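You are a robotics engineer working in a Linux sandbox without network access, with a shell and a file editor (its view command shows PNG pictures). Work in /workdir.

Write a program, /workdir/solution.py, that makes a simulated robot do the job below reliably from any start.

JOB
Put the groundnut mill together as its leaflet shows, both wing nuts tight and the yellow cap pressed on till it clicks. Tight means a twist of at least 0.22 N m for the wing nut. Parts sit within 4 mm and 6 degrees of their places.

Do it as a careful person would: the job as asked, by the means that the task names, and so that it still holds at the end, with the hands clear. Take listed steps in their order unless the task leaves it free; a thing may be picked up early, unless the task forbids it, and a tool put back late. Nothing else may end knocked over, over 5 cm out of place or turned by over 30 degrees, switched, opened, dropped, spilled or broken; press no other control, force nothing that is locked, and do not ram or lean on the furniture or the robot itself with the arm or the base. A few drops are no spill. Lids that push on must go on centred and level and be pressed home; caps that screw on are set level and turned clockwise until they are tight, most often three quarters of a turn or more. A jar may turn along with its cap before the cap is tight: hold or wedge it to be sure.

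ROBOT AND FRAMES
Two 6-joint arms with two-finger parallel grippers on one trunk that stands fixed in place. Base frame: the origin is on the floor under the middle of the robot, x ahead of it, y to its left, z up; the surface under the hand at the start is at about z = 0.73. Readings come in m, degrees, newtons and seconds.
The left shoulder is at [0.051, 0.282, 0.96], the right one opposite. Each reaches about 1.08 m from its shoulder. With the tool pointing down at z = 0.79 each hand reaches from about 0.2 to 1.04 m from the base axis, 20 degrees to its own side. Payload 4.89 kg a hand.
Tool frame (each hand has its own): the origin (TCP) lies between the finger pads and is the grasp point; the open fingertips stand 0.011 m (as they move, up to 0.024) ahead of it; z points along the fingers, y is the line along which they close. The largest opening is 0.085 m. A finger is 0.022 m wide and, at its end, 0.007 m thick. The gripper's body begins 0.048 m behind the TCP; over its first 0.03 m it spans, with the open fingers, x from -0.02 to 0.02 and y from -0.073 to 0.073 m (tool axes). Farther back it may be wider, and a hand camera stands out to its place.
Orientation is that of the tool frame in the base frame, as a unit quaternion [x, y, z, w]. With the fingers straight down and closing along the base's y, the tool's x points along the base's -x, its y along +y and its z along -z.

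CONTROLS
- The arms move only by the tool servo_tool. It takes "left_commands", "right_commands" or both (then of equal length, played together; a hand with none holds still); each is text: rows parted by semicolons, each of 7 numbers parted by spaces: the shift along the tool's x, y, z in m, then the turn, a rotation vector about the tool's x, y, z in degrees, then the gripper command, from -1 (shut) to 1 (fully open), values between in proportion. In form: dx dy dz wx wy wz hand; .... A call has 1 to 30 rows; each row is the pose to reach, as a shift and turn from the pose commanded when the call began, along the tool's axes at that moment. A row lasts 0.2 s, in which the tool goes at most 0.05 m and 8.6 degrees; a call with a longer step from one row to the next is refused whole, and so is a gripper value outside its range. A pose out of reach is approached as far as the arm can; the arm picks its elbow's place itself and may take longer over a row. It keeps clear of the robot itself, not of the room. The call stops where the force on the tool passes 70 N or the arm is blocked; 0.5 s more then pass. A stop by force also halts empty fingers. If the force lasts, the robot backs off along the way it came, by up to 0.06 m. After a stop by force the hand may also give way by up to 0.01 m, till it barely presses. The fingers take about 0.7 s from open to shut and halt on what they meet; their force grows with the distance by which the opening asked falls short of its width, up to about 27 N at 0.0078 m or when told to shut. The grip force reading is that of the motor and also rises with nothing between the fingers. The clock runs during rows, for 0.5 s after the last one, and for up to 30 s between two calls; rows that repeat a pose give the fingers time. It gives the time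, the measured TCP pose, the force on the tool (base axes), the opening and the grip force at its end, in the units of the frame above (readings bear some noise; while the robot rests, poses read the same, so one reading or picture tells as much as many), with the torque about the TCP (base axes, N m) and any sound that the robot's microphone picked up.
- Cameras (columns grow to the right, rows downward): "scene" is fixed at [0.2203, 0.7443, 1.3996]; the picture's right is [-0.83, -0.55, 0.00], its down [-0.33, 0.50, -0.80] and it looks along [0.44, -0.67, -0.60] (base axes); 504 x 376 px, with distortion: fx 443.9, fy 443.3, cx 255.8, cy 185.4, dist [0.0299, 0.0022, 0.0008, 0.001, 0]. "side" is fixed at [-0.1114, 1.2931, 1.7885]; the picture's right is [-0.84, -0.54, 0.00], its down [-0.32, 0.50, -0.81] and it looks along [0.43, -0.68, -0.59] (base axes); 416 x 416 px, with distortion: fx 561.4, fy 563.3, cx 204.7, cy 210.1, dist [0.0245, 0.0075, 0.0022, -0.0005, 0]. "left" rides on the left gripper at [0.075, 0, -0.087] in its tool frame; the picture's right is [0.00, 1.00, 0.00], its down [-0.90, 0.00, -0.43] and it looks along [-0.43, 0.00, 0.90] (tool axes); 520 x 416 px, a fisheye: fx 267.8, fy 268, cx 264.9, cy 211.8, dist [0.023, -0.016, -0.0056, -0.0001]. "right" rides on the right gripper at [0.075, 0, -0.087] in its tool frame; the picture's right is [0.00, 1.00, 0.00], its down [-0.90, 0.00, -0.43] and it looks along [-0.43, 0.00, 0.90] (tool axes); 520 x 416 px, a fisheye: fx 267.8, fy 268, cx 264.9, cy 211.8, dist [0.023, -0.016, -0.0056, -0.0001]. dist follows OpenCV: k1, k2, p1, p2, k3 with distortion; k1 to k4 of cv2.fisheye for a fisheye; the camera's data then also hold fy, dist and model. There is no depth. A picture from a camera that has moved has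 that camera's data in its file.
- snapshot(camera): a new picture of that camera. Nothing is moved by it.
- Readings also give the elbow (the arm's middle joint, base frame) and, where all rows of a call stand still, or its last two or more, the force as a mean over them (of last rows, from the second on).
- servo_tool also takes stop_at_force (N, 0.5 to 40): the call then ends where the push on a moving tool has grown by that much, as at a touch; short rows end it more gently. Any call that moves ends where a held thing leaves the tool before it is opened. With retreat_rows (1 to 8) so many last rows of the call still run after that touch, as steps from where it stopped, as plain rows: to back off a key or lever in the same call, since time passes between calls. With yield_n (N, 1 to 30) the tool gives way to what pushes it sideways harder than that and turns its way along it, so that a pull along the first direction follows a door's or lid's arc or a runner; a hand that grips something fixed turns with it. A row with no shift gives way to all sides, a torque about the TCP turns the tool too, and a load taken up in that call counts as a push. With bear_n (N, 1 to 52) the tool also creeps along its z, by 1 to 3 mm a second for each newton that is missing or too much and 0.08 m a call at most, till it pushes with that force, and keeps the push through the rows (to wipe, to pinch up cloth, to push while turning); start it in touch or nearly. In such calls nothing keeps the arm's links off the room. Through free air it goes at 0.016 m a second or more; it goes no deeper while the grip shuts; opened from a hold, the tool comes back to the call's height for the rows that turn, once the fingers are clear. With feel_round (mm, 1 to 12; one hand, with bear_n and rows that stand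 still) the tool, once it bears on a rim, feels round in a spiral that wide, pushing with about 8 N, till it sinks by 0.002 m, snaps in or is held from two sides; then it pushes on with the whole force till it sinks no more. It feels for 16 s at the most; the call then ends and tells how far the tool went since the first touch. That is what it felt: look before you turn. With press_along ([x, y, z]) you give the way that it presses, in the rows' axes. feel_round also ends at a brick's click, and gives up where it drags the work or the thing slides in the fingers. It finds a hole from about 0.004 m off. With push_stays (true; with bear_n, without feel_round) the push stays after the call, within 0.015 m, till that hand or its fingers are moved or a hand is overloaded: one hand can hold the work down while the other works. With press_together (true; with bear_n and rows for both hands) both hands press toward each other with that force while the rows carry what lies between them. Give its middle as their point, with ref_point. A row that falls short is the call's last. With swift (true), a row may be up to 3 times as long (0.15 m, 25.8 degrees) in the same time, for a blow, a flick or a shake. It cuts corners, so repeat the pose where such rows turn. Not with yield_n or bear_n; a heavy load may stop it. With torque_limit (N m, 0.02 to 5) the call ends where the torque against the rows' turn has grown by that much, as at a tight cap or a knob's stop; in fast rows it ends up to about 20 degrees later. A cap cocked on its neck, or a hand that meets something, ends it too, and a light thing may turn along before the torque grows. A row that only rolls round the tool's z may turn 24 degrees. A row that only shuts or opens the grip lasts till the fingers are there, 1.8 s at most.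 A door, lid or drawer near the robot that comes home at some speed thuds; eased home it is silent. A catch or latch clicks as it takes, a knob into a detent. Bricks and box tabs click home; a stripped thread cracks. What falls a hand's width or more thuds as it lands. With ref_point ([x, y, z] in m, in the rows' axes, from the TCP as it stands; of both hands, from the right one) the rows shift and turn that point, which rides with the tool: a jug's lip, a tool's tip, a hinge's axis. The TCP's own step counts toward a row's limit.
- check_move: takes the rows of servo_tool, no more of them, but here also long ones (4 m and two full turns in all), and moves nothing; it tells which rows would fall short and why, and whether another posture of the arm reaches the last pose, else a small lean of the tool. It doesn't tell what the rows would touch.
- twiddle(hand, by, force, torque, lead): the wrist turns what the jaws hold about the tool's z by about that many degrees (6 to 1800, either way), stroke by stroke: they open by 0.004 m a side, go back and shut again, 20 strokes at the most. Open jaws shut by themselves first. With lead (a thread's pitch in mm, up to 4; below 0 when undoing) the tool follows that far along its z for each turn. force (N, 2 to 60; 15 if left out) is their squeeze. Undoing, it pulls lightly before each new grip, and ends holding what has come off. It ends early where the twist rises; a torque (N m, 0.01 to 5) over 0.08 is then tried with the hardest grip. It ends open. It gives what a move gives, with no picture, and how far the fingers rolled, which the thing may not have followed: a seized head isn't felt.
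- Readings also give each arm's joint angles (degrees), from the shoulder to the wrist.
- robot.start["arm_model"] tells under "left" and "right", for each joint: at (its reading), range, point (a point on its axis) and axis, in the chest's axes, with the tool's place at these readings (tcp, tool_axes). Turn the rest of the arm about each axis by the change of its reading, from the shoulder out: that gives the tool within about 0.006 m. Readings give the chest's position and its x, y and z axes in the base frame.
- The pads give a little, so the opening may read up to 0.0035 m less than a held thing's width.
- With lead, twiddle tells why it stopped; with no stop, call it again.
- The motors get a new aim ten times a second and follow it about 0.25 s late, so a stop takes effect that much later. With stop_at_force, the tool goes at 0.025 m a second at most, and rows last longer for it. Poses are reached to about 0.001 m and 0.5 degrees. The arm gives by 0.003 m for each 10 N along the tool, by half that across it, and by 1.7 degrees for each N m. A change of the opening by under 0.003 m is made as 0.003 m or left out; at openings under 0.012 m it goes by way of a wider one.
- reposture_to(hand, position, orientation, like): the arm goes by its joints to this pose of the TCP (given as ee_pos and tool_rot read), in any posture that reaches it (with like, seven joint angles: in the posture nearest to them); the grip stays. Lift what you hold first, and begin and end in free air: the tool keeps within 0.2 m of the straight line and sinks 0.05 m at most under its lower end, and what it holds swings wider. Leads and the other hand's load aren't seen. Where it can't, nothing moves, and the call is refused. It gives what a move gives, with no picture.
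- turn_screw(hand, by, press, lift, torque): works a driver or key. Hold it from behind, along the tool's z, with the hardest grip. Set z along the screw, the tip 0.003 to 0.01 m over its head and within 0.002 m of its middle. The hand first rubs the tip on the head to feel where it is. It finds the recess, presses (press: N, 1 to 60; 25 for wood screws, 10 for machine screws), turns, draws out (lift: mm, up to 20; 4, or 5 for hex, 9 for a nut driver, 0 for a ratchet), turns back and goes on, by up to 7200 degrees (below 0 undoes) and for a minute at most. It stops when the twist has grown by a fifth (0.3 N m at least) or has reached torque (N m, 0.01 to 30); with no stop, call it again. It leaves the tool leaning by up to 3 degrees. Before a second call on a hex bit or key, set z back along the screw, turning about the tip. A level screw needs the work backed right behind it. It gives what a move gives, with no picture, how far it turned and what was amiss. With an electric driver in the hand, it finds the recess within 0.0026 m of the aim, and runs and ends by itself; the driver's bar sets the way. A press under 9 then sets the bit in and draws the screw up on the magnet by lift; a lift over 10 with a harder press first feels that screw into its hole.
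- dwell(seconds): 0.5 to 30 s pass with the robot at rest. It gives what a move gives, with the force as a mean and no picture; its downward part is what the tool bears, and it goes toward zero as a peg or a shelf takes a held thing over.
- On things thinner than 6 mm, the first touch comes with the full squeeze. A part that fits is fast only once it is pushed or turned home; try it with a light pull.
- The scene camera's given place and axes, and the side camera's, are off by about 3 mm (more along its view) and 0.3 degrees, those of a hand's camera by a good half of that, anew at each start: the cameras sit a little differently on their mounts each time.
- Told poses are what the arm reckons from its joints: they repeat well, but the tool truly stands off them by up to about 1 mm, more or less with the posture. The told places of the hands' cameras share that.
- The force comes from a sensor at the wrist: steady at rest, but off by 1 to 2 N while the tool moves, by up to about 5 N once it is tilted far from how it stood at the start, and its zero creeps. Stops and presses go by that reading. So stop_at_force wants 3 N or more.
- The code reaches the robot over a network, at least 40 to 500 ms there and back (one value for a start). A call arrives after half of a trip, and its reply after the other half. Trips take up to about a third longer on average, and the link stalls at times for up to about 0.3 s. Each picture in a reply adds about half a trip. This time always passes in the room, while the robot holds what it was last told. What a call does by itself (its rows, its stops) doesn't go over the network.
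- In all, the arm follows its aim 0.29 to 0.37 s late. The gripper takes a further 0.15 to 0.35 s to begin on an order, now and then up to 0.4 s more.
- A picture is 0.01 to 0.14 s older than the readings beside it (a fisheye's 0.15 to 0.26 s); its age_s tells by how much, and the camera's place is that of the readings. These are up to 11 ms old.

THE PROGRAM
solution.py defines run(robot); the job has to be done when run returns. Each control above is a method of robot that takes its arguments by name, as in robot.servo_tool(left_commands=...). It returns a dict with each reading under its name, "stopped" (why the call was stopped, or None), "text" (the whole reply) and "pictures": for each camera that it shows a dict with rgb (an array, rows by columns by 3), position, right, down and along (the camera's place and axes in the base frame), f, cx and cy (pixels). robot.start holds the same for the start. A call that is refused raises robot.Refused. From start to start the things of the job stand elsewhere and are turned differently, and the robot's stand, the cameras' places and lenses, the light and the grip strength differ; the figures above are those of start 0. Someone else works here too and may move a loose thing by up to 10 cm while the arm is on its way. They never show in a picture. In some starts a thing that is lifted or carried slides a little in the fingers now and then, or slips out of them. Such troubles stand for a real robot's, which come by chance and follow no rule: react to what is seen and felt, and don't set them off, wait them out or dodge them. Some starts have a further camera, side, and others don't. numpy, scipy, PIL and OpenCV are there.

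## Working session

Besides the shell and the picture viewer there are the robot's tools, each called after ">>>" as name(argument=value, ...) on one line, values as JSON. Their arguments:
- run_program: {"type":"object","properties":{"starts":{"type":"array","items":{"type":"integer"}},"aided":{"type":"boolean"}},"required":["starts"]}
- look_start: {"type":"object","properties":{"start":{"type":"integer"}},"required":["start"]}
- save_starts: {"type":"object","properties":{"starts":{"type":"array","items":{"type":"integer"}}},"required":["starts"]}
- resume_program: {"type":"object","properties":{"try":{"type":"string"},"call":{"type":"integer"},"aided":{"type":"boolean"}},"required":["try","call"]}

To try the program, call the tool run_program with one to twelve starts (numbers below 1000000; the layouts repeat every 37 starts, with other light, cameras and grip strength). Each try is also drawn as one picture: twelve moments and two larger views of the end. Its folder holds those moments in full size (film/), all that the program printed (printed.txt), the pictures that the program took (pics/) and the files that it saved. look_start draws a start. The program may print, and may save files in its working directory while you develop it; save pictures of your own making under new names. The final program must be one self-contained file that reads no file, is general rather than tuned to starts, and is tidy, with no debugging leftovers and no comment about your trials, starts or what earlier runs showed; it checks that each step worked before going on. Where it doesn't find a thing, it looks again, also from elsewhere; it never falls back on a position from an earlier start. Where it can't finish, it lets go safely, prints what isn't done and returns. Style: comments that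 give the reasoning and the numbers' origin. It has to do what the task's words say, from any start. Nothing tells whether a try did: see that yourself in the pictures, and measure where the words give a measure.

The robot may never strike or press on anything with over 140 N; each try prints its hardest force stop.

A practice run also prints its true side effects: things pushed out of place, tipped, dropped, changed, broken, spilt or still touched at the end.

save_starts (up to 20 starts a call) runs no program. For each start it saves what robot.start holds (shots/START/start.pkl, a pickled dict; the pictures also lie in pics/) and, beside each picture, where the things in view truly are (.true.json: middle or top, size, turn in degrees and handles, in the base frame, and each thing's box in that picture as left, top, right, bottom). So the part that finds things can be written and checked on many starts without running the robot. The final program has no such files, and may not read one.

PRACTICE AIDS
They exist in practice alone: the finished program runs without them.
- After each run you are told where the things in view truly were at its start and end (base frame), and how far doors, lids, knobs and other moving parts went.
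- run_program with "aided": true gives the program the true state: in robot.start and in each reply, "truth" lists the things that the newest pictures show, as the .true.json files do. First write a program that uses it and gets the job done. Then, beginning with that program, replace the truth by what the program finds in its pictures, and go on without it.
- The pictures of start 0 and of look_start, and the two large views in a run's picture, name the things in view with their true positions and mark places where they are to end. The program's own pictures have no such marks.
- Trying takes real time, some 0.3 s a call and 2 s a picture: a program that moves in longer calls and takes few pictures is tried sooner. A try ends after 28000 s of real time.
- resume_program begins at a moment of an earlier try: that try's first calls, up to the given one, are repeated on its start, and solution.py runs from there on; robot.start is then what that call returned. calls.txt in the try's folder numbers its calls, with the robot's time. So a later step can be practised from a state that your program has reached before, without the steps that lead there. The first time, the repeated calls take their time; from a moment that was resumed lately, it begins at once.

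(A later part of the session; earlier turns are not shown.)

```bash
cd /workdir && cat src/i_job.py
```

```text
# ----------------------------------------------------------------------------------------- the job

# Where the hands look over the table from: x, y, yaw and pitch. At this height they clear all that stands on it.
# At a yaw near 150 the camera is on the hand's far side and sees behind the mill.
STATIONS = {'left': [(0.64, 0.50, 0, 0), (0.78, 0.48, 0, 15), (0.72, 0.38, 80, 0), (0.80, 0.24, 150, 0), (0.76, 0.20, 0, 15),
                     (0.72, 0.14, -80, 0), (0.62, 0.18, 0, 0)],
            'right': [(0.64, -0.12, 0, 0), (0.78, -0.15, 0, 15), (0.71, -0.01, 80, 0), (0.70, -0.13, -80, 0), (0.77, -0.10, -140, 0)]}
STATION_HEIGHT = 1.05
LARGEST_FIRST = [PLATE, BRIDGE, HOPPER, PAN, BURR, CRANK, WORM, SPINDLE, BUSH, CAP, NUT, SPACER]
BARS, ON_HEXAGON = (PLATE, BRIDGE), (BURR, WORM, CRANK)
PITCH = 0.0013  # of the posts' thread
WINGS_FREE = 0.048  # an opening at which the fingers pass round a wing nut
CAP_HOME = 0.2318  # the cap's top over the table, once it has clicked
TIGHT_NUT = 0.34  # N m; the task asks for 0.22, and the wrist's reading is good to about 0.04


class Job:
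    def __init__(self, robot):
        self.arms = [Arm(robot, 'left'), Arm(robot, 'right')]
        self.done = 0  # how many of the seats are finished
        self.mill, self.loose, self.holder = [], [], []  # the mill begins with its base
        self.surfaces = np.empty((0, 3))  # of all other things
        self.area = None  # where the parts lay at first, which is certain to be table
        self.first_look = [], []  # the views and the parts of the first survey
        self.mirages, self.hemmed_in = [], []
        self.active = self.studied_by = self.taken_from = None
        self.seat_in_doubt = False
        self.surveys = self.setbacks = self.detours = 0
        self.random = np.random.default_rng(0)

    @property
    def parts(self):
        return self.mill + self.loose + self.holder

    @property
    def seat(self):
        return SEATS[self.done]

    def mounted(self, kind):
        return next(p for p in self.mill if p.kind is kind)

    def relief(self, *without, also=()):
        return Relief(self.surfaces, *[p.skin for p in self.parts if p not in without], *also)

    def future_mill(self, until=len(SEATS)):
        return [apply(self.mill[0].pose @ shift(seat.x, 0, seat.z), seat.kind.skin) for seat in SEATS[self.done:until]]

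    def park(self, arm):
        pose = shift(0.45, 0.5 * arm.side, 1.08) @ DOWN
        if length((arm.pose - pose)[:3, 3]) > 0.01:
            arm.travel(pose, self.relief())

    def use(self, arm):
        """Only one arm works at a time; the other waits out of its way."""
        if arm is not self.active:
            self.park(next(other for other in self.arms if other is not arm))
            self.active = arm

    def arm_for(self, point):
        """The working arm, unless the other one reaches the point better."""
        return max(self.arms, key=lambda arm: min(arm.spare(shift(*point) @ DOWN), 0.02) + 0.005 * (arm is self.active))

    # Seeing

    def survey(self):
        """Finds the mill, the loose parts and everything else on the table; each time from other places."""
        views, relief = [], self.relief()
        offset = self.random.uniform(-0.03, 0.03, 2) * (self.surveys > 0)
        for arm in sorted(self.arms, key=lambda a: a is not self.active):
            self.use(arm)
            for x, y, yaw, pitch in STATIONS[arm.name]:
                pose = shift(*offset + (x, y), STATION_HEIGHT) @ turn(UP, yaw) @ turn(Y, -pitch) @ DOWN
                arm.travel(pose, relief)
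                views.append(arm.look())
                arm.follow([shift(x=0.04) @ pose], BRISK)
                views.append(arm.look())
            if not self.surveys:
                calibrate([view for view in views if view.arm is arm])
        self.surveys += 1
        note('survey', views=views)  #dbg
        surfaces, views = map_surfaces(views), views[::2]
        self.find_mill(views, surfaces)
        self.find_loose(views, surfaces)
        # The parts' models are more exact than the stereo points on them, which scatter by some millimetres.
        near_parts = Relief(*[p.skin for p in self.parts], *self.future_mill()).height(surfaces, ROOMY)
        surfaces = surfaces[(near_parts < TABLE + 0.001) | (surfaces[:, 2] > near_parts + 0.03)]
        self.surfaces = np.vstack([surfaces + 0.004 * way for way in (X, -X, Y, -Y)])
        if self.area is None and len(self.loose) > len(SEATS) / 2:
            self.area = Delaunay([p.middle[:2] for p in self.parts])
            self.first_look = views, [Part(p.kind, p.pose) for p in self.parts]
        if self.area is None:
            raise Retry('the parts are not to be seen')
        self.hemmed_in = list(filter(self.will_be_hemmed_in, neighbours(self.mill[0], self.loose)))
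        self.studied_by = None
        note('found', job=self)  #dbg

    def find_mill(self, views, surfaces):
        if self.mill and self.refit_mill(best_views(self.mill[0], views, 4), 0.003):
            return
        found = find_parts([BASE], views, [], surfaces)
        if not found:
            raise Retry('the base is not to be seen')
        if not self.mill:
            self.mill = found
        else:
            self.move_mill(min((found[0].pose @ turn(UP, a) for a in (0, 180)), key=lambda T: angle_between(T, self.mill[0].pose)))

    def find_loose(self, views, surfaces):
        views = [view.past(self.mill[1:]) for view in views]
        kept = [part for part in self.loose if is_still_there(part, views, self.parts)]
        missing = collections.Counter(seat.kind for seat in SEATS[len(self.mill) - 1:]) - collections.Counter(p.kind for p in kept)
        found = find_parts(sorted(missing.elements(), key=LARGEST_FIRST.index), views, self.mill + self.holder + kept, surfaces,
                           self.area is not None, [part for part in self.loose if part not in kept], self.doubt)
        self.loose = kept + found
        self.holder = [find_holder(p, views)[1] for p in found if p.kind is SPINDLE and is_upright(p)] or self.holder

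    def doubt(self, part):
        """What speaks against a match: that a close look has refuted it, or that some other thing of its colour always stood there."""
        views, parts = self.first_look
        refuted = sum(m.kind is part.kind and length(m.middle - part.middle) < 0.01 for m in self.mirages)
        return 0.1 * refuted + 0.6 * max(0, colour_share(part, best_views(part, views, 4), neighbours(part, parts, 0.15)) - 0.25)

    def refute(self, part):
        self.loose.remove(part)
        self.mirages.append(part)
        return Retry(f'the {part.kind.name} is not where it was')

    def will_be_hemmed_in(self, part):
        """Whether there will be no good grip on a part when its turn comes, because the mill has grown in the way."""
        its_turn = max(k for k, seat in enumerate(SEATS) if seat.kind is part.kind)
        relief = self.relief(*self.loose, also=self.future_mill(its_turn))
        return not any(grip.cost < 5 for grip in find_grips(self.arms, part, relief, rough=True))

    def move_mill(self, base_pose):
        move = base_pose @ inverse(self.mill[0].pose)
        for part in self.mill:
            part.pose = move @ part.pose

    def refit_mill(self, views, play):
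        base = Part(BASE, self.mill[0].pose)
        support = fit(base, views, (play, play, 0, 0, 0, 400 * play), self.mill[1:])
        note('mill', part=base, views=views, support=support, before=self.mill[0].pose)  #dbg
        if support > SEEN:
            self.move_mill(base.pose)
        return support > SEEN

    def refit(self, part, views, play, frame=None):
        """Fits a known part anew, and returns whether the views show it. A hexagon that may be far off is tried at three turns."""
        yaws = (0, 20, -20) if part.kind.period == 60 and play[5] > 1 and is_standing(part) else (0,)
        support, seen = best_fit([Part(part.kind, part.pose @ turn(UP, a)) for a in yaws], views, play, neighbours(part, self.parts), frame)
        note('refit', part=seen, views=views, support=support, before=part.pose)  #dbg
        if not is_shown(seen, views, support):
            return False
        part.pose = seen.pose
        return True

    def look_round(self, arm, point):
        """Two views from opposite sides of a point, so that what the camera's mount is off by cancels out."""
        self.use(arm)
        way, relief = np.copysign(1, arm.posture(arm.pose)[2]), self.relief()
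        pose = arm.drawn_in(point, 85 * way)
        swept = np.vstack([apply(pose @ turn(UP, a), hand_points(OPEN)[::5]) for a in range(0, 360, 20)])
        arm.travel(arm.drawn_in(pose[:3, 3] + max(0, relief.lift(swept, ROOMY) + 0.012) * UP, 85 * way), relief)
        views = [arm.look()]
        arm.roll(180 * way)
        return views + [arm.look()]

    def study_mill(self, arm):
        """Measures the mill with the arm that is to work on it: each arm has its own small errors."""
        top = max(p.skin[:, 2].max() for p in self.mill)
        views = self.look_round(arm, np.r_[self.mill[0].pose[:2, 3], top + 0.045])
        self.studied_by = None
        if not self.refit_mill(views, 0.002):
            raise Retry('the base is not where it was')
        # The bush and the spindle have play; the later of the two guides what comes next.
        for guide in [p for p in self.mill if p.kind in (BUSH, SPINDLE)][-1:]:
            self.refit(guide, views, (0.0007, 0.0007, 0, 0, 0, guide.kind.period / 60))
        self.studied_by = arm
        return views

    def study_toppled(self, part):
        views = self.look_round(self.arm_for(part.middle + 0.1 * UP), part.middle + 0.07 * UP)
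        others, seen = neighbours(part, self.parts), part
        for _ in range(2):
            tries = [Part(part.kind, pose) for pose in look_alikes(seen)]
            support, seen = best_fit(tries, views, rest_play(seen, 0.003), others, rest_frame(seen))
        note('toppled', part=seen, views=views, support=support, before=part.pose)  #dbg
        if not is_shown(seen, views, support):
            raise self.refute(part)
        part.pose, part.studied = raised(seen.pose, max(0, TABLE - seen.skin[:, 2].min())), True

    def check_load(self, arm, view):
        """Measures how the part is held. It can slide along the pads, swing between them and spin about its own axis."""
        held, kind = arm.held, arm.load.kind
        frame = shift(*apply(arm.pose, (fingertip(arm.opening) - 0.005) * UP))
        across, along = arm.pose[:3, 1], held.pose[:3, 2]
        frame[:3, :3] = np.column_stack([unit(np.cross(across, along)), across, np.cross(unit(np.cross(across, along)), across)])
        play = np.array((0.001, 0.0003, 0.001, 1.5 if kind is HOPPER else 0.15, 1.0, 0.7 * (kind.period > 0 and kind is not SPINDLE)))
        slid = Part(kind, held.pose)
        support, wide_support = fit(held, [view], play, self.mill, frame, wide=False), fit(slid, [view], 3.5 * play, self.mill, frame)
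        note('load', part=slid if wide_support > support + 0.08 else held, views=[view], support=support, before=arm.held.pose, arm=arm, why='%.2f' % wide_support)  #dbg
        # A wide search gains up to 0.07 by chance.
        if wide_support > support + 0.08:
            support, held = wide_support, slid
        if not is_shown(held, [view], support):
            raise Retry(f'the {kind.name} has shifted in the fingers')
        arm.load.pose = inverse(arm.pose) @ held.pose

    def check_base(self, view, held):
        """Makes sure that the mill has not been moved meanwhile; the load may hide most of it."""
        base = Part(BASE, self.mill[0].pose)
        support = fit(base, [view], (0.001, 0.001, 0, 0, 0, 0.3), [*self.mill[1:], held])
        note('target', part=base, views=[view], support=support, before=self.mill[0].pose)  #dbg
        if support < 0.7 * SEEN or length(base.middle - self.mill[0].middle) > 0.003:
            raise Retry('the base is not where it was')

    def find_on_mill(self, views, near):
        """The part that the views show in the present seat or caught above it, or None.

        Without a pose to start near, each of its turns is tried.
        """
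        seat = self.seat
        pose, others = self.seat_pose(seat, near), self.mill[:self.done + 1]
        yaws = range(0, seat.kind.period, 20) if near is None and seat.kind in (NUT, CRANK) else (0,)

        def best(rises, tilt):
            tries = [Part(seat.kind, raised(pose, rise) @ turn(UP, yaw)) for yaw in yaws for rise in rises]
            play = 0.0007, 0.0007, 0.0015, tilt, tilt, 6 * (seat.kind.period > 0)
            support, part = max(((fit(p, views, play, others, p.pose), p) for p in tries), key=lambda f: f[0])
            note('seated', part=part, views=views, support=support, before=pose, colour=float(colour_share(part, views)))  #dbg
            return support * is_shown(part, views, support), part

        support, part = best((0, -THREAD / 2, -THREAD) if near is None and seat.kind is NUT else (0,), 0)
        if support < 0.42:
            caught = best([*np.subtract(seat.entries, seat.z), *np.arange(0.008, seat.entries[0] - seat.z, 0.008)], 3)
            if caught[0] > max(support, SEEN) + 0.1:
                support, part = caught
        return part if support else None

    def check_seat(self, arm, near=None):
        """Returns whether the present seat's part is on the mill. If it is caught above its seat it counts as loose."""
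        part = self.find_on_mill(self.study_mill(arm), near)
        del self.mill[self.done + 1:]
        self.seat_in_doubt = False
        if part is None:
            return False
        if part.pose[2, 3] > TABLE + self.seat.z + 0.004:
            self.loose.append(part)
        else:
            rise = part.pose[2, 3] - TABLE - self.seat.z if part.kind is NUT else 0
            self.mill.append(Part(part.kind, raised(self.seat_pose(self.seat, part.pose), rise)))
        return True

    # Handling

    def grips(self, part, rough=False):
        """Grips on a part. The working arm is preferred; after setbacks chance has a say, so that they do not repeat."""
        if any(burdens(other, part) for other in neighbours(part, self.loose, 0.15)):
            return []
        return [grip._replace(cost=grip.cost + 0.7 * (grip.arm is not self.active) + self.setbacks * self.random.random() / 2)
                for grip in find_grips(self.arms, part, self.relief(part), rough)]

    def take(self, part, planner, for_mill=False):
        """Plans, looks at the part from just over the grip, plans again if it lies otherwise, and takes it.

        Returns the plan, or None if there is none.
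        """
        if not is_standing(part) and not part.studied:
            self.study_toppled(part)
        for _ in range(6):
            plan = planner(part)
            if plan is None:
                return None
            grip, arm = plan.grip, plan.grip.arm
            note('plan', plan=plan, part=part)  #dbg
< truncated lines 278-316 >
...fts them clear. Returns the part, at the pose at which it was let go."""
        part, arm.load = arm.held, None
        arm.set_fingers(opening or min(round(arm.opening + 0.014, 3), OPEN))
        arm.lift(0.025)
        return part

    def put_down(self, arm, goal, **guard):
        arm.travel(raised(goal, 0.02) @ inverse(arm.load.pose), self.relief(), **guard)
        arm.touch(0.035)
        part = self.let_go(arm)
        if lean(part.pose) < 12:
            part.pose = shift(*goal[:3, 3]) @ turn(UP, heading(goal[:3, 0]))
        self.loose.append(part)
        return part

    def put_back(self, arm):
        """Returns the load to where it was taken from, by touch; if it hangs on something, it is left there."""
        try:
            self.put_down(arm, self.taken_from, stop_at_force=12)
        except Retry:
            self.seat_in_doubt = True
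            if arm.load:
                arm.touch(arm.foot + 0.01, SLOW)
                self.let_go(arm)
            raise

    def stage(self, part, keep_free=()):
        """Moves a part to a free spot within easy reach, and returns whether it could. The spindle stays in its holder."""
        def planner(part):
            reserved = self.relief(part, also=[*keep_free, *self.future_mill()])
            return plan_staging(self.grips(part, rough=True), part, self.relief(part), reserved, self.area)

        plan = None if part.kind is SPINDLE and is_upright(part) else self.take(part, planner)
        if plan and lean(self.put_down(plan.grip.arm, plan.goal).pose) > 0.1:
            self.survey()
        return plan is not None

    def make_room(self, part):
        """Moves the neighbour that keeps the hands from a part."""
        def blame(other):
            frees = bool(find_grips(self.arms, part, self.relief(part, other), rough=True))
            return not burdens(other, part), not frees, part.distance(other.skin).min()

        for other in sorted(neighbours(part, self.loose, 0.18), key=blame):
            if self.stage(other, [part.skin + 0.05 * way for way in (X, -X, Y, -Y)]):
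                return
        raise Retry(f'there is no way to take the {part.kind.name}')

    # Assembling

    def seat_pose(self, seat, near=None):
        """The seat's pose; with near, at that one of its turns which is nearest to that pose."""
        pose = self.mill[0].pose @ shift(seat.x, 0, seat.z)
        if seat.kind in (SPINDLE, *ON_HEXAGON, CAP):
            guide = self.mounted(BUSH if seat.kind is SPINDLE else SPINDLE).pose
            pose[:2, 3] = guide[:2, 3]
            if seat.kind is not SPINDLE:
                pose = pose @ turn(UP, wrap(yaw_of(guide) - yaw_of(pose), 60))
        if near is None:
            return pose
        off = yaw_of(near) - yaw_of(pose)
        period = 60 if seat.kind is CRANK else 0 if seat.kind is NUT else seat.kind.period
        return pose @ turn(UP, off - wrap(off, period) if period else off)

    def seating_plan(self, part, seat):
        # The crank goes on along the bridge, as the leaflet shows it.
        step = 180 if seat.kind is CRANK else 15 if seat.kind is NUT else seat.kind.period or 15
        goals = [self.seat_pose(seat) @ turn(UP, yaw) for yaw in range(0, 360, step)]
        return plan_seating(self.grips(part), seat, goals, self.relief(part))

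    def is_on_both_posts(self, arm):
        """The eyes' chamfers guide a bar from 2 mm off. An eye that is farther off stays on its post's tip
        and swings the bar between the pads, with too little force to feel; but the camera sees it."""
        if arm.foot > POST_TOP - 0.005:
            arm.touch(arm.foot - POST_TOP + 0.007, force=9)
        self.check_load(arm, arm.look())
        return arm.foot < POST_TOP - 0.004 and lean(arm.held.pose) < 2.5

    def lower(self, arm, seat, goal, rise):
        """Lowers the held part by touch, and returns whether it got well past all its entries."""
        end, low_enough = seat.z + (rise if rise > 0.0015 else -0.004), seat.z + rise + 0.003
        through, is_bar = max(low_enough, seat.entries[-1] - 0.02), seat.kind in BARS
        # Each leg begins by making up for what the last one strayed.
        for z in [*[entry + 0.004 for entry in seat.entries[1:]], POST_TOP - 0.007 if is_bar else end]:
            if arm.bring([raised(goal, z - seat.z)], CREEP, stop_at_force=4):
                break
        if is_bar and not self.is_on_both_posts(arm):
            return False
        twists = [15, -30, 45] if seat.kind in ON_HEXAGON else [] if is_bar else [0]
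        for _ in range(8):
            note('lowered', foot=arm.foot, through=low_enough, arm=arm)  #dbg
            start = arm.foot
            if start < low_enough:
                return True
            if start > through and not is_bar:
                arm.press(8, 3, feel_round=4)
            if arm.foot > end + 0.001:
                arm.touch(arm.foot - end, force=4 if arm.foot > through and not is_bar else 8)
            if arm.foot > start - 0.003:
                if not twists or arm.foot < through:
                    break
                arm.lift(0.003)
                self.turn_load(arm, twists.pop(0))
                arm.touch(arm.foot - end)
        note('lowered', foot=arm.foot, through=through, arm=arm)  #dbg
        return arm.foot < through

    def turn_load(self, arm, degrees):
        """Turns the held part about its own axis."""
        arm.bring([arm.held.pose @ turn(UP, a) for a in np.linspace(0, degrees, 2 + int(abs(degrees) / 5))[1:]], STEADY)

    def insert(self, seat, plan):
        arm, above = plan.grip.arm, seat.entries[0] + 0.008 - seat.z
        arm.travel(raised(self.seat_pose(seat, plan.goal), above) @ inverse(arm.load.pose), self.relief())
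        self.seat_in_doubt = True
        for attempt, yaw in enumerate((0, 0, 1, -1)):
            view = arm.look()
            self.check_load(arm, view)
            self.check_base(view, arm.held)
            aside = self.random.uniform(-0.0007, 0.0007, 2) * (attempt > 1)
            goal = self.seat_pose(seat, plan.goal) @ shift(*aside) @ turn(UP, yaw)
            arm.settle(raised(goal, above) @ inverse(arm.load.pose))
            if self.lower(arm, seat, goal, plan.rise):
                return
            # An eye that is cocked on a post comes free if the bar is first levelled about its other end.
            level = arm.foot - seat.z + POSTS[1] * np.sin(np.radians(lean(arm.held.pose)))
            if arm.bring([raised(goal, min(level, above)), raised(goal, above)], CREEP, stop_at_force=12):
                break
        raise Retry(f'the {seat.kind.name} does not go in')

    def fill(self, seat):
        """One move toward filling the seat: puts its part in, or brings that where it can be taken from."""
        def urgency(part):
            others = [p for p in self.loose if p.kind is not part.kind]
            return (part.pose[2, 3] < TABLE + seat.z + 0.004 or length(part.middle[:2] - self.seat_pose(seat)[:2, 3]) > 0.02,
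                    not any(burdens(part, p) for p in neighbours(part, others, 0.15)),
                    min([1, *[p.distance(part.skin).min() for p in others]]))

        candidates = sorted((p for p in self.loose if p.kind is seat.kind), key=urgency)
        if not candidates:
            self.seat_in_doubt = True
            raise Retry(f'the {seat.kind.name} is not to be seen')
        for part in candidates:
            plan = self.take(part, lambda p: self.seating_plan(p, seat), for_mill=True)
            if plan:
                break
        else:
            self.detours += 1
            if self.detours % 4 == 0:
                raise Retry(f'there is no way to put the {seat.kind.name} in')
            if not any(self.stage(part) for part in candidates):
                self.make_room(candidates[0])
            return
        arm = plan.grip.arm
        self.insert(seat, plan)
        if seat.kind is CRANK:
            # The spindle follows the crank with 8 degrees of play each way, and the cap will centre the two.
            for beyond in (7, -7, 0):
                self.turn_load(arm, beyond + wrap(yaw_of(self.mill[0].pose) - yaw_of(arm.held.pose), 180))
        part = self.let_go(arm, plan.grip.opening)
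        if seat.kind in ON_HEXAGON:
            spindle = self.mounted(SPINDLE)
            spindle.pose = spindle.pose @ turn(UP, wrap(yaw_of(part.pose) - yaw_of(spindle.pose), 60))
        self.mill.append(Part(seat.kind, self.seat_pose(seat, part.pose)))
        if not self.check_seat(arm, part.pose):
            raise Retry(f'the {seat.kind.name} is not in its seat')

    def tighten(self, nut):
        """Runs a wing nut down in half turns, then tightens it in small steps against the wrist's reading.

        At the edge of its reach the hand leans by a few degrees; the pads then rock on the nut like a universal joint.
        """
        hold, seated = HOLDS[NUT], TABLE + self.seat.z - THREAD
        arm = self.arm_for(nut.middle + 0.04 * UP)
        if arm is not self.studied_by:
            self.study_mill(arm)
        poses = [raised(nut.pose, 0.015) @ grip_pose((0, 0, hold.height), yaw, 0, hold.width) for yaw in hold.yaws]
        over = arm.leaned(max(poses, key=lambda p: (arm.posture(p)[2] < 160, arm.posture(p)[2])), fingertip(hold.width) - 0.003)
        if over is None:
            raise Retry('the wing nut is out of reach')
        arm.travel(over, self.relief(), round(hold.width + 2 * hold.gap, 3))
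        self.seat_in_doubt = True
        self.close_on(arm, raised(over, 0.012 * np.sin(np.radians(lean(over))) - 0.015), NUT, hold.width)
        turned, zero, lowest = 0.0, arm.twist, arm.pose[2, 3] + seated - nut.pose[2, 3] + 0.0005

        def regrip():
            """Half a turn back the wings stand as before."""
            arm.set_fingers(WINGS_FREE)
            arm.roll(-180, sink=arm.pose[2, 3] - lowest if turned > 500 else 0.0)
            arm.set_fingers(0.0)
            if abs(arm.opening - hold.width) > 0.004:
                arm.set_fingers(WINGS_FREE)
                raise Retry('the fingers lost the wing nut')

        # It is pressed lightly until the thread has caught, and turned more slowly toward the end.
        while turned < 3600:
            before = arm.posture(arm.pose)[2]
            if before < -15:
                regrip()
                continue
            stroke, pressing = min(180, before + 160), {'bear_n': 4} if turned < 500 else {}
            stopped = arm.roll(stroke, 22 if turned < 1500 else 9, PITCH * stroke / 360, torque_limit=0.12, **pressing)
            turned += before - arm.posture(arm.pose)[2]
            note('stroke', arm=arm, turned=turned, zero=zero)  #dbg
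            if stopped and abs(arm.twist - zero) > 0.08:
                break
        for _ in range(60):
            if abs(arm.twist - zero) > TIGHT_NUT:
                break
            if arm.posture(arm.pose)[2] < -MOST_ROLL + 4:
                regrip()
            arm.roll(3)
        tight = abs(arm.twist - zero) > TIGHT_NUT
        note('tight', arm=arm, zero=float(arm.twist - zero), turned=turned)  #dbg
        arm.set_fingers(WINGS_FREE)
        arm.lift(0.03)
        if not tight:
            raise Retry('the wing nut does not get tight')
        if not self.check_seat(arm) or self.mill[-1].pose[2, 3] > seated + 0.004:
            self.seat_in_doubt = True
            raise Retry('the wing nut is not down on the bridge')

    def press_cap(self, cap):
        """Presses the cap home with the shut fingertips; its catch takes about 14 N."""
        arm = self.active
        tips = cap.pose[:3, 3] + (CAP.height + 0.008) * UP
        over = arm.aimed(tips + fingertip(0) * UP, np.copysign(90, arm.posture(arm.pose)[2]))
        if arm.spare(over) < 0:
            # A leaning hand presses with its nearer finger, whose middle lies 5 mm off its own.
            over = arm.leaned(shift(*0.005 * arm.posture(over)[0]) @ over, fingertip(0))
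        if over is None:
            raise Retry('the cap is out of reach')
        arm.travel(over, self.relief(), 0.0)
        arm.touch(0.018)
        for force in (24, 34):
            arm.press(force, 10)
            top = apply(arm.pose, fingertip(0) * UP)[2] - TABLE
            note('pressed', arm=arm, clicked=arm.snapped, top=top)  #dbg
            if arm.snapped:
                break
        arm.lift(0.04)
        if not arm.snapped and abs(top - CAP_HOME) > 0.0015:
            self.seat_in_doubt = True
            raise Retry('the cap has not clicked')

    def advance(self):
        if len(self.mill) > self.done + 1:
            if self.seat.kind is NUT:
                self.tighten(self.mill[-1])
            elif self.seat.kind is CAP:
                self.press_cap(self.mill[-1])
            self.done += 1
            self.setbacks = self.detours = 0
        # Once the pan has left its place there is room for what has to come out from behind the mill.
        elif self.done < 2 or not any(self.stage(part) for part in self.hemmed_in if part in self.loose):
            for arm in self.arms:
                arm.snapped = False
            self.fill(self.seat)

    def recover(self):
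        """Frees the hands, and has a new look at the seat or at everything."""
        for arm in self.arms:
            if arm.load:
                self.put_back(arm)
        if self.seat_in_doubt:
            arm = self.arm_for(self.seat_pose(self.seat)[:3, 3] + 0.05 * UP)
            try:
                if self.check_seat(arm):
                    return
            except Retry:
                self.survey()
                self.check_seat(arm)
                return
        self.survey()

    def run(self):
        step = self.survey
        step = resumed(self, step)  #dbg
        for _ in range(100):
            try:
                checkpoint(self, step)  #dbg
                step()
                if self.done == len(SEATS):
                    return
                step = self.advance
            except Retry as trouble:
                print(f'Trying again: {trouble}.')
                note('retry', why=str(trouble))  #dbg
                self.setbacks += 1
                if self.setbacks > 7:
                    raise GiveUp(trouble)
                step = self.recover
        raise GiveUp('it takes too many moves')

    def finish(self):
        """Puts down what a hand still holds, and takes both hands out of the way."""
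        for arm in sorted(self.arms, key=lambda a: a is not self.active):
            with contextlib.suppress(Retry):
                if arm.load:
                    self.put_back(arm)
            with contextlib.suppress(Retry):
                self.park(arm)


def run(robot):
    job = Job(robot)
    try:
        job.run()
        print('The mill is together.')
    except GiveUp as why:
        print(f'Not done, because {why}. Still to mount:', ', '.join(seat.kind.name for seat in SEATS[job.done:]))
    job.finish()
```

```bash
cd /workdir && sed -n 272,320p src/i_job.py && cat src/g_arm.py
```

```text
        for _ in range(6):
            plan = planner(part)
            if plan is None:
                return None
            grip, arm = plan.grip, plan.grip.arm
            note('plan', plan=plan, part=part)  #dbg
            if for_mill and self.studied_by is not arm:
                self.study_mill(arm)
                continue
            self.use(arm)
            arm.travel(raised(grip.pose, grip.hover), self.relief(), grip.opening)
            before, middle = part.pose, part.middle
            if not self.refit(part, [arm.look()], (0.002, 0.002, 0, 0, 0, rest_play(part, 0.002)[5]), rest_frame(part)):
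                raise self.refute(part)
            # The spindle's flats are hard to see; the width of the grip will tell how they stand.
            if length(part.middle - middle) < 0.003 and angle_between(part.pose, before) < (22 if part.kind is SPINDLE else 3.5):
                break
        else:
            raise self.refute(part)
        if part.kind is SPINDLE and is_upright(part):
            part.pose = shift(*part.middle - middle) @ before
        pose = part.pose @ inverse(before) @ grip.pose
        self.close_on(arm, pose, part.kind, grip.width)
        self.loose.remove(part)
        if part.skin[:, 2].min() < TABLE + 2 * BOARD:
            self.taken_from = pose @ grip.held.pose
        arm.load = Part(part.kind, inverse(arm.pose) @ pose @ grip.held.pose)
        arm.load.pose[1, 3] = grip.held.pose[1, 3]  # the fingers centre it between them
        if part.kind is SPINDLE and arm.opening > 0.014:  # 13.2 mm across its flats, 15.2 across its corners
            arm.load.pose = arm.load.pose @ turn(UP, 30)
        return plan

    def close_on(self, arm, pose, kind, width):
        """From over the pose down to it, and shuts the fingers."""
        opening = arm.asked
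        arm.settle(raised(pose, arm.pose[2, 3] - pose[2, 3]))
        if arm.follow([pose], SLOW, stop_at_force=5) and arm.pose[2, 3] > pose[2, 3] + 0.003:
            raise Retry(f'the fingers came down on something at the {kind.name}')
        arm.set_fingers(0.0)
        if abs(arm.opening - width) > 0.004 or arm.opening < 0.0015:
            arm.set_fingers(opening)
            raise Retry(f'the fingers did not get the {kind.name}')

    def let_go(self, arm, opening=None):
        """Opens the fingers and lifts them clear. Returns the part, at the pose at which it was let go."""
        part, arm.load = arm.held, None
        arm.set_fingers(opening or min(round(arm.opening + 0.014, 3), OPEN))
        arm.lift(0.025)
        return part


# --------------------------------------------------------------------------------------- obstacles

TIGHT, SNUG, ROOMY = 0.003, 0.006, 0.015  # sideways margins


class Relief:
    """The height of what stands on the table, cell by cell.

    Each thing counts as a column down to the table, so a hand that is clear at some pose can also come
    and go straight from above.
    """
    CORNER, CELL, SIZE = np.array([0.0, -0.8]), 0.0015, np.array([900, 1200])

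    def __init__(self, *clouds):
        points = np.vstack([np.empty((0, 3)), *clouds])
        self.tops = {0: np.full(self.SIZE, TABLE, np.float32)}
        np.maximum.at(self.tops[0], self.cells(points), points[:, 2])

    def cells(self, points):
        return tuple(np.clip(((points[:, :2] - self.CORNER) / self.CELL).astype(int), 0, self.SIZE - 1).T)

    def height_map(self, margin):
        if margin not in self.tops:
            size = 2 * round(margin / self.CELL) + 1
            self.tops[margin] = cv2.dilate(self.tops[0], cv2.getStructuringElement(cv2.MORPH_ELLIPSE, (size, size)))
        return self.tops[margin]

    def height(self, points, margin):
        return self.height_map(margin)[self.cells(points)]

    def lift(self, points, margin):
        """How far the points have to rise to be clear; less than 0 if they are."""
        return (self.height(points, margin) - points[:, 2]).max()


# -------------------------------------------------------------------------------------------- arms
# The links' sizes are those of robot.start['arm_model'].

UPPER_ARM, FOREARM = 0.425, 0.392
SPAN = 0.809  # shoulder to the forearm's end, with the elbow still bent by 16 degrees
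SLACK = 0.004  # by which a pose on the way may lie beyond that
WRIST = 0.242  # from the TCP back to the wrist
WRIST_AHEAD, WRIST_ASIDE = 0.100, 0.134  # from the forearm's end to the wrist
MOST_ROLL = 168  # the last joint ends at 175
LIMB = np.array([p for p in grid((-0.06, -0.06, -0.06), (0.06, 0.06, 0), 0.0149).reshape(-1, 3) if abs(length(p) - 0.047) < 0.005])
BRISK, STEADY, SLOW, CREEP = 0.04, 0.025, 0.005, 0.003  # per row of 0.2 s


def raised(pose, z):
    return shift(z=z) @ pose


def carried(opening, load):
    """The points of a hand and of what it holds, in the tool frame."""
    return np.vstack([hand_points(opening), *([load.skin] if load else [])])


ANY_OPENING = np.vstack([hand_points(0.0), hand_points(OPEN)])


class Arm:
    def __init__(self, robot, name):
        self.robot, self.name, self.side = robot, name, 1 if name == 'left' else -1
        self.shoulder = np.add(robot.start['chest position'], robot.start['arm_model'][name]['point'][0])
        self.wood = np.array([165.0, 125.0, 108.0])
        self.asked = OPEN
        self.load = None  # the part in the fingers, its pose in the tool frame
        self.snapped = False
        self.read(robot.start)
        self.mount = inverse(self.pose) @ camera_pose(robot.start['pictures'][name])

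    def read(self, reply):
        self.pose = shift(*reply[f'{self.name}_ee_pos'])
        self.pose[:3, :3] = Rotation.from_quat(reply[f'{self.name}_tool_rot']).as_matrix()
        self.opening = np.clip(reply[f'{self.name}_grip_width'], 0, OPEN)
        self.twist = np.dot(reply[f'{self.name}_moment'], self.pose[:3, 2])
        self.snapped |= 'heard: snap' in reply['text']

    @property
    def held(self):
        return Part(self.load.kind, self.pose @ self.load.pose)

    @property
    def foot(self):
        """The height of the held part's foot over the table."""
        return self.held.pose[2, 3] - TABLE

    def look(self):
        return note_view(self, self.robot.snapshot(camera=self.name))  #dbg
        return View(self.robot.snapshot(camera=self.name)['pictures'][self.name], self)

    # What the arm can reach, and where its links are then

    def posture(self, pose):
        """The level direction of the arm's plane, the forearm's end, and the last joint's angle (anticlockwise)."""
        z = pose[:3, 2]
        out = pose[:3, 3] - WRIST * z - self.shoulder
        facing = np.arctan2(out[1], out[0]) + self.side * np.arcsin(min(1, WRIST_ASIDE / length(out[:2])))
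        ahead, left = np.array([np.cos(facing), np.sin(facing), 0]), np.array([-np.sin(facing), np.cos(facing), 0])
        link = unit(np.cross(z, left))
        end = self.shoulder + out - WRIST_AHEAD * link + self.side * WRIST_ASIDE * left
        return ahead, end, -np.degrees(np.arctan2(link @ pose[:3, 1], -link @ pose[:3, 0]))

    def spare(self, pose):
        """How much farther the arm could stretch at the pose; less than 0 if it cannot take the pose."""
        ahead, end, roll = self.posture(pose)
        if abs(roll) > MOST_ROLL or pose[2, 2] > -0.45 or (end - self.shoulder) @ ahead < 0.12:
            return -1.0
        return SPAN - length(end - self.shoulder)

    def limbs(self, pose):
        """Points on the underside of the forearm and the wrist."""
        ahead, end, _ = self.posture(pose)
        out = end - self.shoulder
        span = min(length(out), SPAN)
        rise = np.arctan2(out[2], out @ ahead) + np.arccos((UPPER_ARM ** 2 + span ** 2 - FOREARM ** 2) / (2 * UPPER_ARM * span))
        elbow = self.shoulder + UPPER_ARM * (np.cos(rise) * ahead + np.sin(rise) * UP)
        chain = [elbow, end, end - self.side * WRIST_ASIDE * np.cross(UP, ahead), *apply(pose, np.outer((-WRIST, -0.18), UP))]
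        middles = np.vstack([np.linspace(a, b, 2 + int(length(b - a) / 0.03)) for a, b in zip(chain, chain[1:])])
        return (middles[:, None] + LIMB).reshape(-1, 3)

    def aimed(self, position, roll):
        """The pose with the fingers down at the position, rolled from the arm's plane."""
        facing = heading(self.posture(shift(*position) @ DOWN)[0])
        return shift(*position) @ turn(UP, facing + roll) @ DOWN

    def drawn_in(self, position, roll):
        """Like aimed, but nearer to the shoulder if the position is out of reach."""
        inward = unit((self.shoulder - position) * (1, 1, 0))
        poses = (self.aimed(position + way * inward, roll) for way in np.arange(0, 0.5, 0.005))
        return next((pose for pose in poses if self.spare(pose) > 0.002), self.aimed(position, roll))

    def leaned(self, pose, pivot=0.0):
        """The pose, leaning outward as little as brings it within reach (a degree gains 4 mm), or None.

        It turns about the point that lies pivot ahead of the TCP.
        """
        about, axis = shift(*apply(pose, pivot * UP)), np.cross(self.posture(pose)[0], UP)
        poses = (about @ turn(axis, degrees) @ inverse(about) @ pose for degrees in range(25))
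        return next((pose for pose in poses if self.spare(pose) >= 0), None)

    def over(self, pose, z):
        """The pose raised to the height z, or as near to it as the arm reaches."""
        poses = (raised(pose, rise) for rise in np.linspace(max(0, z - pose[2, 3]), 0, 12))
        return next((high for high in poses if self.spare(high) > -SLACK), pose)

    # Paths

    def split(self, pose):
        """Position, tilt (a level rotation vector) and yaw, the yaw counted as the last joint has to turn."""
        tilt = unit(np.cross(pose[:3, 2], UP)) * (180 - lean(pose))
        ahead, _, roll = self.posture(pose)
        about = heading(ahead) + roll
        return np.r_[pose[:3, 3], tilt, about + wrap(heading(-(turn(tilt, -1) @ pose)[:3, 0]) - about)]

    def line(self, start, goal, pace):
        """Poses after start up to goal; a row may turn by 8.6 degrees."""
        a, b = self.split(start), self.split(goal)

        def divided(rows):
            return [shift(*p[:3]) @ turn(p[3:6], 1) @ turn(UP, p[6]) @ DOWN for p in np.linspace(a, b, rows + 1)]

        turned = 4 * max(itertools.starmap(angle_between, itertools.pairwise(divided(4))))
        return divided(1 + int(max(length((b - a)[:3]) / pace, turned / 7.8)))[1:]

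    def route(self, start, goal, relief, body, low):
        """Poses from above start to above goal at which the body's points clear the relief, or None.

        An empty hand stays high. A load stays low, and goes round tall things rather than over them.
        """
        level = (min if low else max)(start[2, 3], goal[2, 3])

        def least_height(pose):
            return pose[2, 3] + 0.012 + max(relief.lift(apply(pose, body), ROOMY), relief.lift(self.limbs(pose), ROOMY))

        def cleared(pose, least):
            high = self.over(raised(pose, least - pose[2, 3]), level)
            if self.spare(high) > -SLACK:
                return high
            for _ in range(3):
                high = self.leaned(raised(pose, least - pose[2, 3]))
                if high is None or least_height(high) < least + 0.002:
                    return high
                least = least_height(high)
            return None

        straight = self.line(start, goal, STEADY)
        middle = straight[len(straight) // 2]
        across = unit(np.cross((goal - start)[:3, 3], UP))
        inward = unit((self.shoulder - middle[:3, 3]) * (1, 1, 0))
        routes = []
        for detour in (0 * UP, 0.1 * across, -0.1 * across, 0.08 * inward, 0.16 * inward):
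            via = shift(*detour) @ middle
            poses = [start, *self.line(start, via, STEADY), *self.line(via, goal, STEADY)] if detour.any() else [start, *straight]
            # The arm rounds corners, so it rises a row early; and it does not dip between two obstacles.
            need = ndimage.maximum_filter1d([least_height(pose) for pose in poses], 3)
            need = np.minimum(np.maximum.accumulate(need), np.maximum.accumulate(need[::-1])[::-1])
            poses = list(map(cleared, poses, need))
            if all(pose is not None for pose in poses):
                routes.append((np.mean([pose[2, 3] for pose in poses]) + 0.3 * length(detour), poses))
                if not low or need.max() <= max(need[0], level) + 0.03:
                    break
        return min(routes, key=lambda r: r[0])[1] if routes else None

    # Moves

    def send(self, steps, **options):
        """Plays steps that are given in the tool frame. Returns whether one of the options ended the call."""
        command, width = 2 * self.asked / OPEN - 1, self.opening
        rows = [(*T[:3, 3], *Rotation.from_matrix(T[:3, :3]).as_rotvec(degrees=True), command) for T in steps]
        text = '; '.join(' '.join(f'{value:.5f}' for value in row) for row in rows)
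        try:
            reply = self.robot.servo_tool(**{f'{self.name}_commands': text}, **options)
        except self.robot.Refused as why:
            raise Retry(f'a move was refused ({why})')
        self.read(reply)
        note_call(self, steps, options, reply)  #dbg
        why = reply['stopped'] or ''
        if self.load and ('left the tool' in why or self.opening < 0.0015):
            kind, self.load = self.load.kind, None
            self.set_fingers(min(round(width + 0.014, 3), OPEN))  # lest they catch it again by some corner
            raise Retry(f'the {kind.name} slipped out of the fingers')
        if 'blocked' in why or 'its limit' in why:
            raise Retry(f'the {self.name} arm met something')
        return bool(why)

    def follow(self, poses, pace, **options):
        """Goes through the poses, and returns whether it stopped at a touch.

        Steps are taken from the measured pose, so each call also makes up for what the last one missed.
        """
        rows = [row for a, b in itertools.pairwise([self.pose, *poses]) for row in self.line(a, b, pace)]
        rows += rows[-1:] * 2  # the arm is 0.3 s behind its aim, and a picture another 0.2 s
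        while rows:
            # A row's turn is told as a rotation vector, which is unique only below half a turn.
            count = (np.cumsum(list(map(angle_between, [self.pose, *rows], rows[:30]))) < 175).sum()
            if self.send([inverse(self.pose) @ row for row in rows[:count]], **options):
                return True
            rows = rows[count:]
        if length((self.pose - poses[-1])[:3, 3]) > 0.005:
            raise Retry(f'the {self.name} arm fell short')
        return False

    def bring(self, poses, pace, **options):
        """Like follow, for poses of the held part."""
        return self.follow([pose @ inverse(self.load.pose) for pose in poses], pace, **options)

    def travel(self, goal, relief, opening=OPEN, **guard):
        """Up, across and down to the goal; by touch where it comes down close beside something.

        An empty hand takes on the given opening once it is up.
        """
        def go(poses, pace, **options):
            if self.follow(poses, pace, **options):
                raise Retry(f'the {self.name} hand met something')

        shape = carried(round(self.opening, 3) if self.load else opening, self.load)
        poses = self.route(self.pose, goal, relief, shape if self.load else ANY_OPENING, self.load is not None)
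        if poses is None:
            raise Retry(f'the {self.name} arm has no free way')
        if poses[0][2, 3] > self.pose[2, 3] + 0.003:
            go([self.over(self.pose, poses[0][2, 3]), poses[0]], STEADY, **guard)
        if not self.load:
            self.asked = opening
        go([*poses, self.over(goal, poses[-1][2, 3])], STEADY if self.load else BRISK, **guard)
        left = self.pose[2, 3] - goal[2, 3]
        close = np.clip(relief.lift(apply(goal, shape), SNUG) + 0.006, 0, max(0, left))
        if abs(left - close) > 0.002:
            go([raised(goal, close)], STEADY, **guard)
        if close > 0.002:
            go([goal], SLOW, stop_at_force=8)

    def settle(self, goal):
        """The joints have about 0.5 mm of slack, so the hand comes to an exact pose from the same side each time."""
        back = self.over(shift(y=0.002 * self.side) @ goal, goal[2, 3] + 0.008)
        self.follow([back, back, self.over(goal, goal[2, 3] + 0.006), goal], STEADY)

    def lift(self, height):
        top = self.over(self.pose, self.pose[2, 3] + height)
        self.send([inverse(self.pose) @ row for row in self.line(self.pose, top, 0.01)])

    def touch(self, depth, pace=CREEP, force=4):
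        """Straight down by depth; returns whether it met something on the way."""
        return self.follow([raised(self.pose, -depth)], pace, stop_at_force=force)

    def press(self, force, rows, **options):
        return self.send([np.eye(4)] * rows, bear_n=force, press_along=list(-self.pose[2, :3]), **options)

    def roll(self, degrees, pace=22, sink=0.0, **options):
        """Turns about the tool's z (clockwise, seen from above) and sinks meanwhile."""
        shares = np.linspace(0, 1, 1 + int(np.ceil(abs(degrees) / pace)))[1:]
        return self.send([shift(*-sink * s * self.pose[2, :3]) @ turn(UP, degrees * s) for s in (*shares, 1, 1)], **options)

    def set_fingers(self, opening):
        if opening != self.asked:
            self.asked = opening
            self.send([np.eye(4)] * 4)
```

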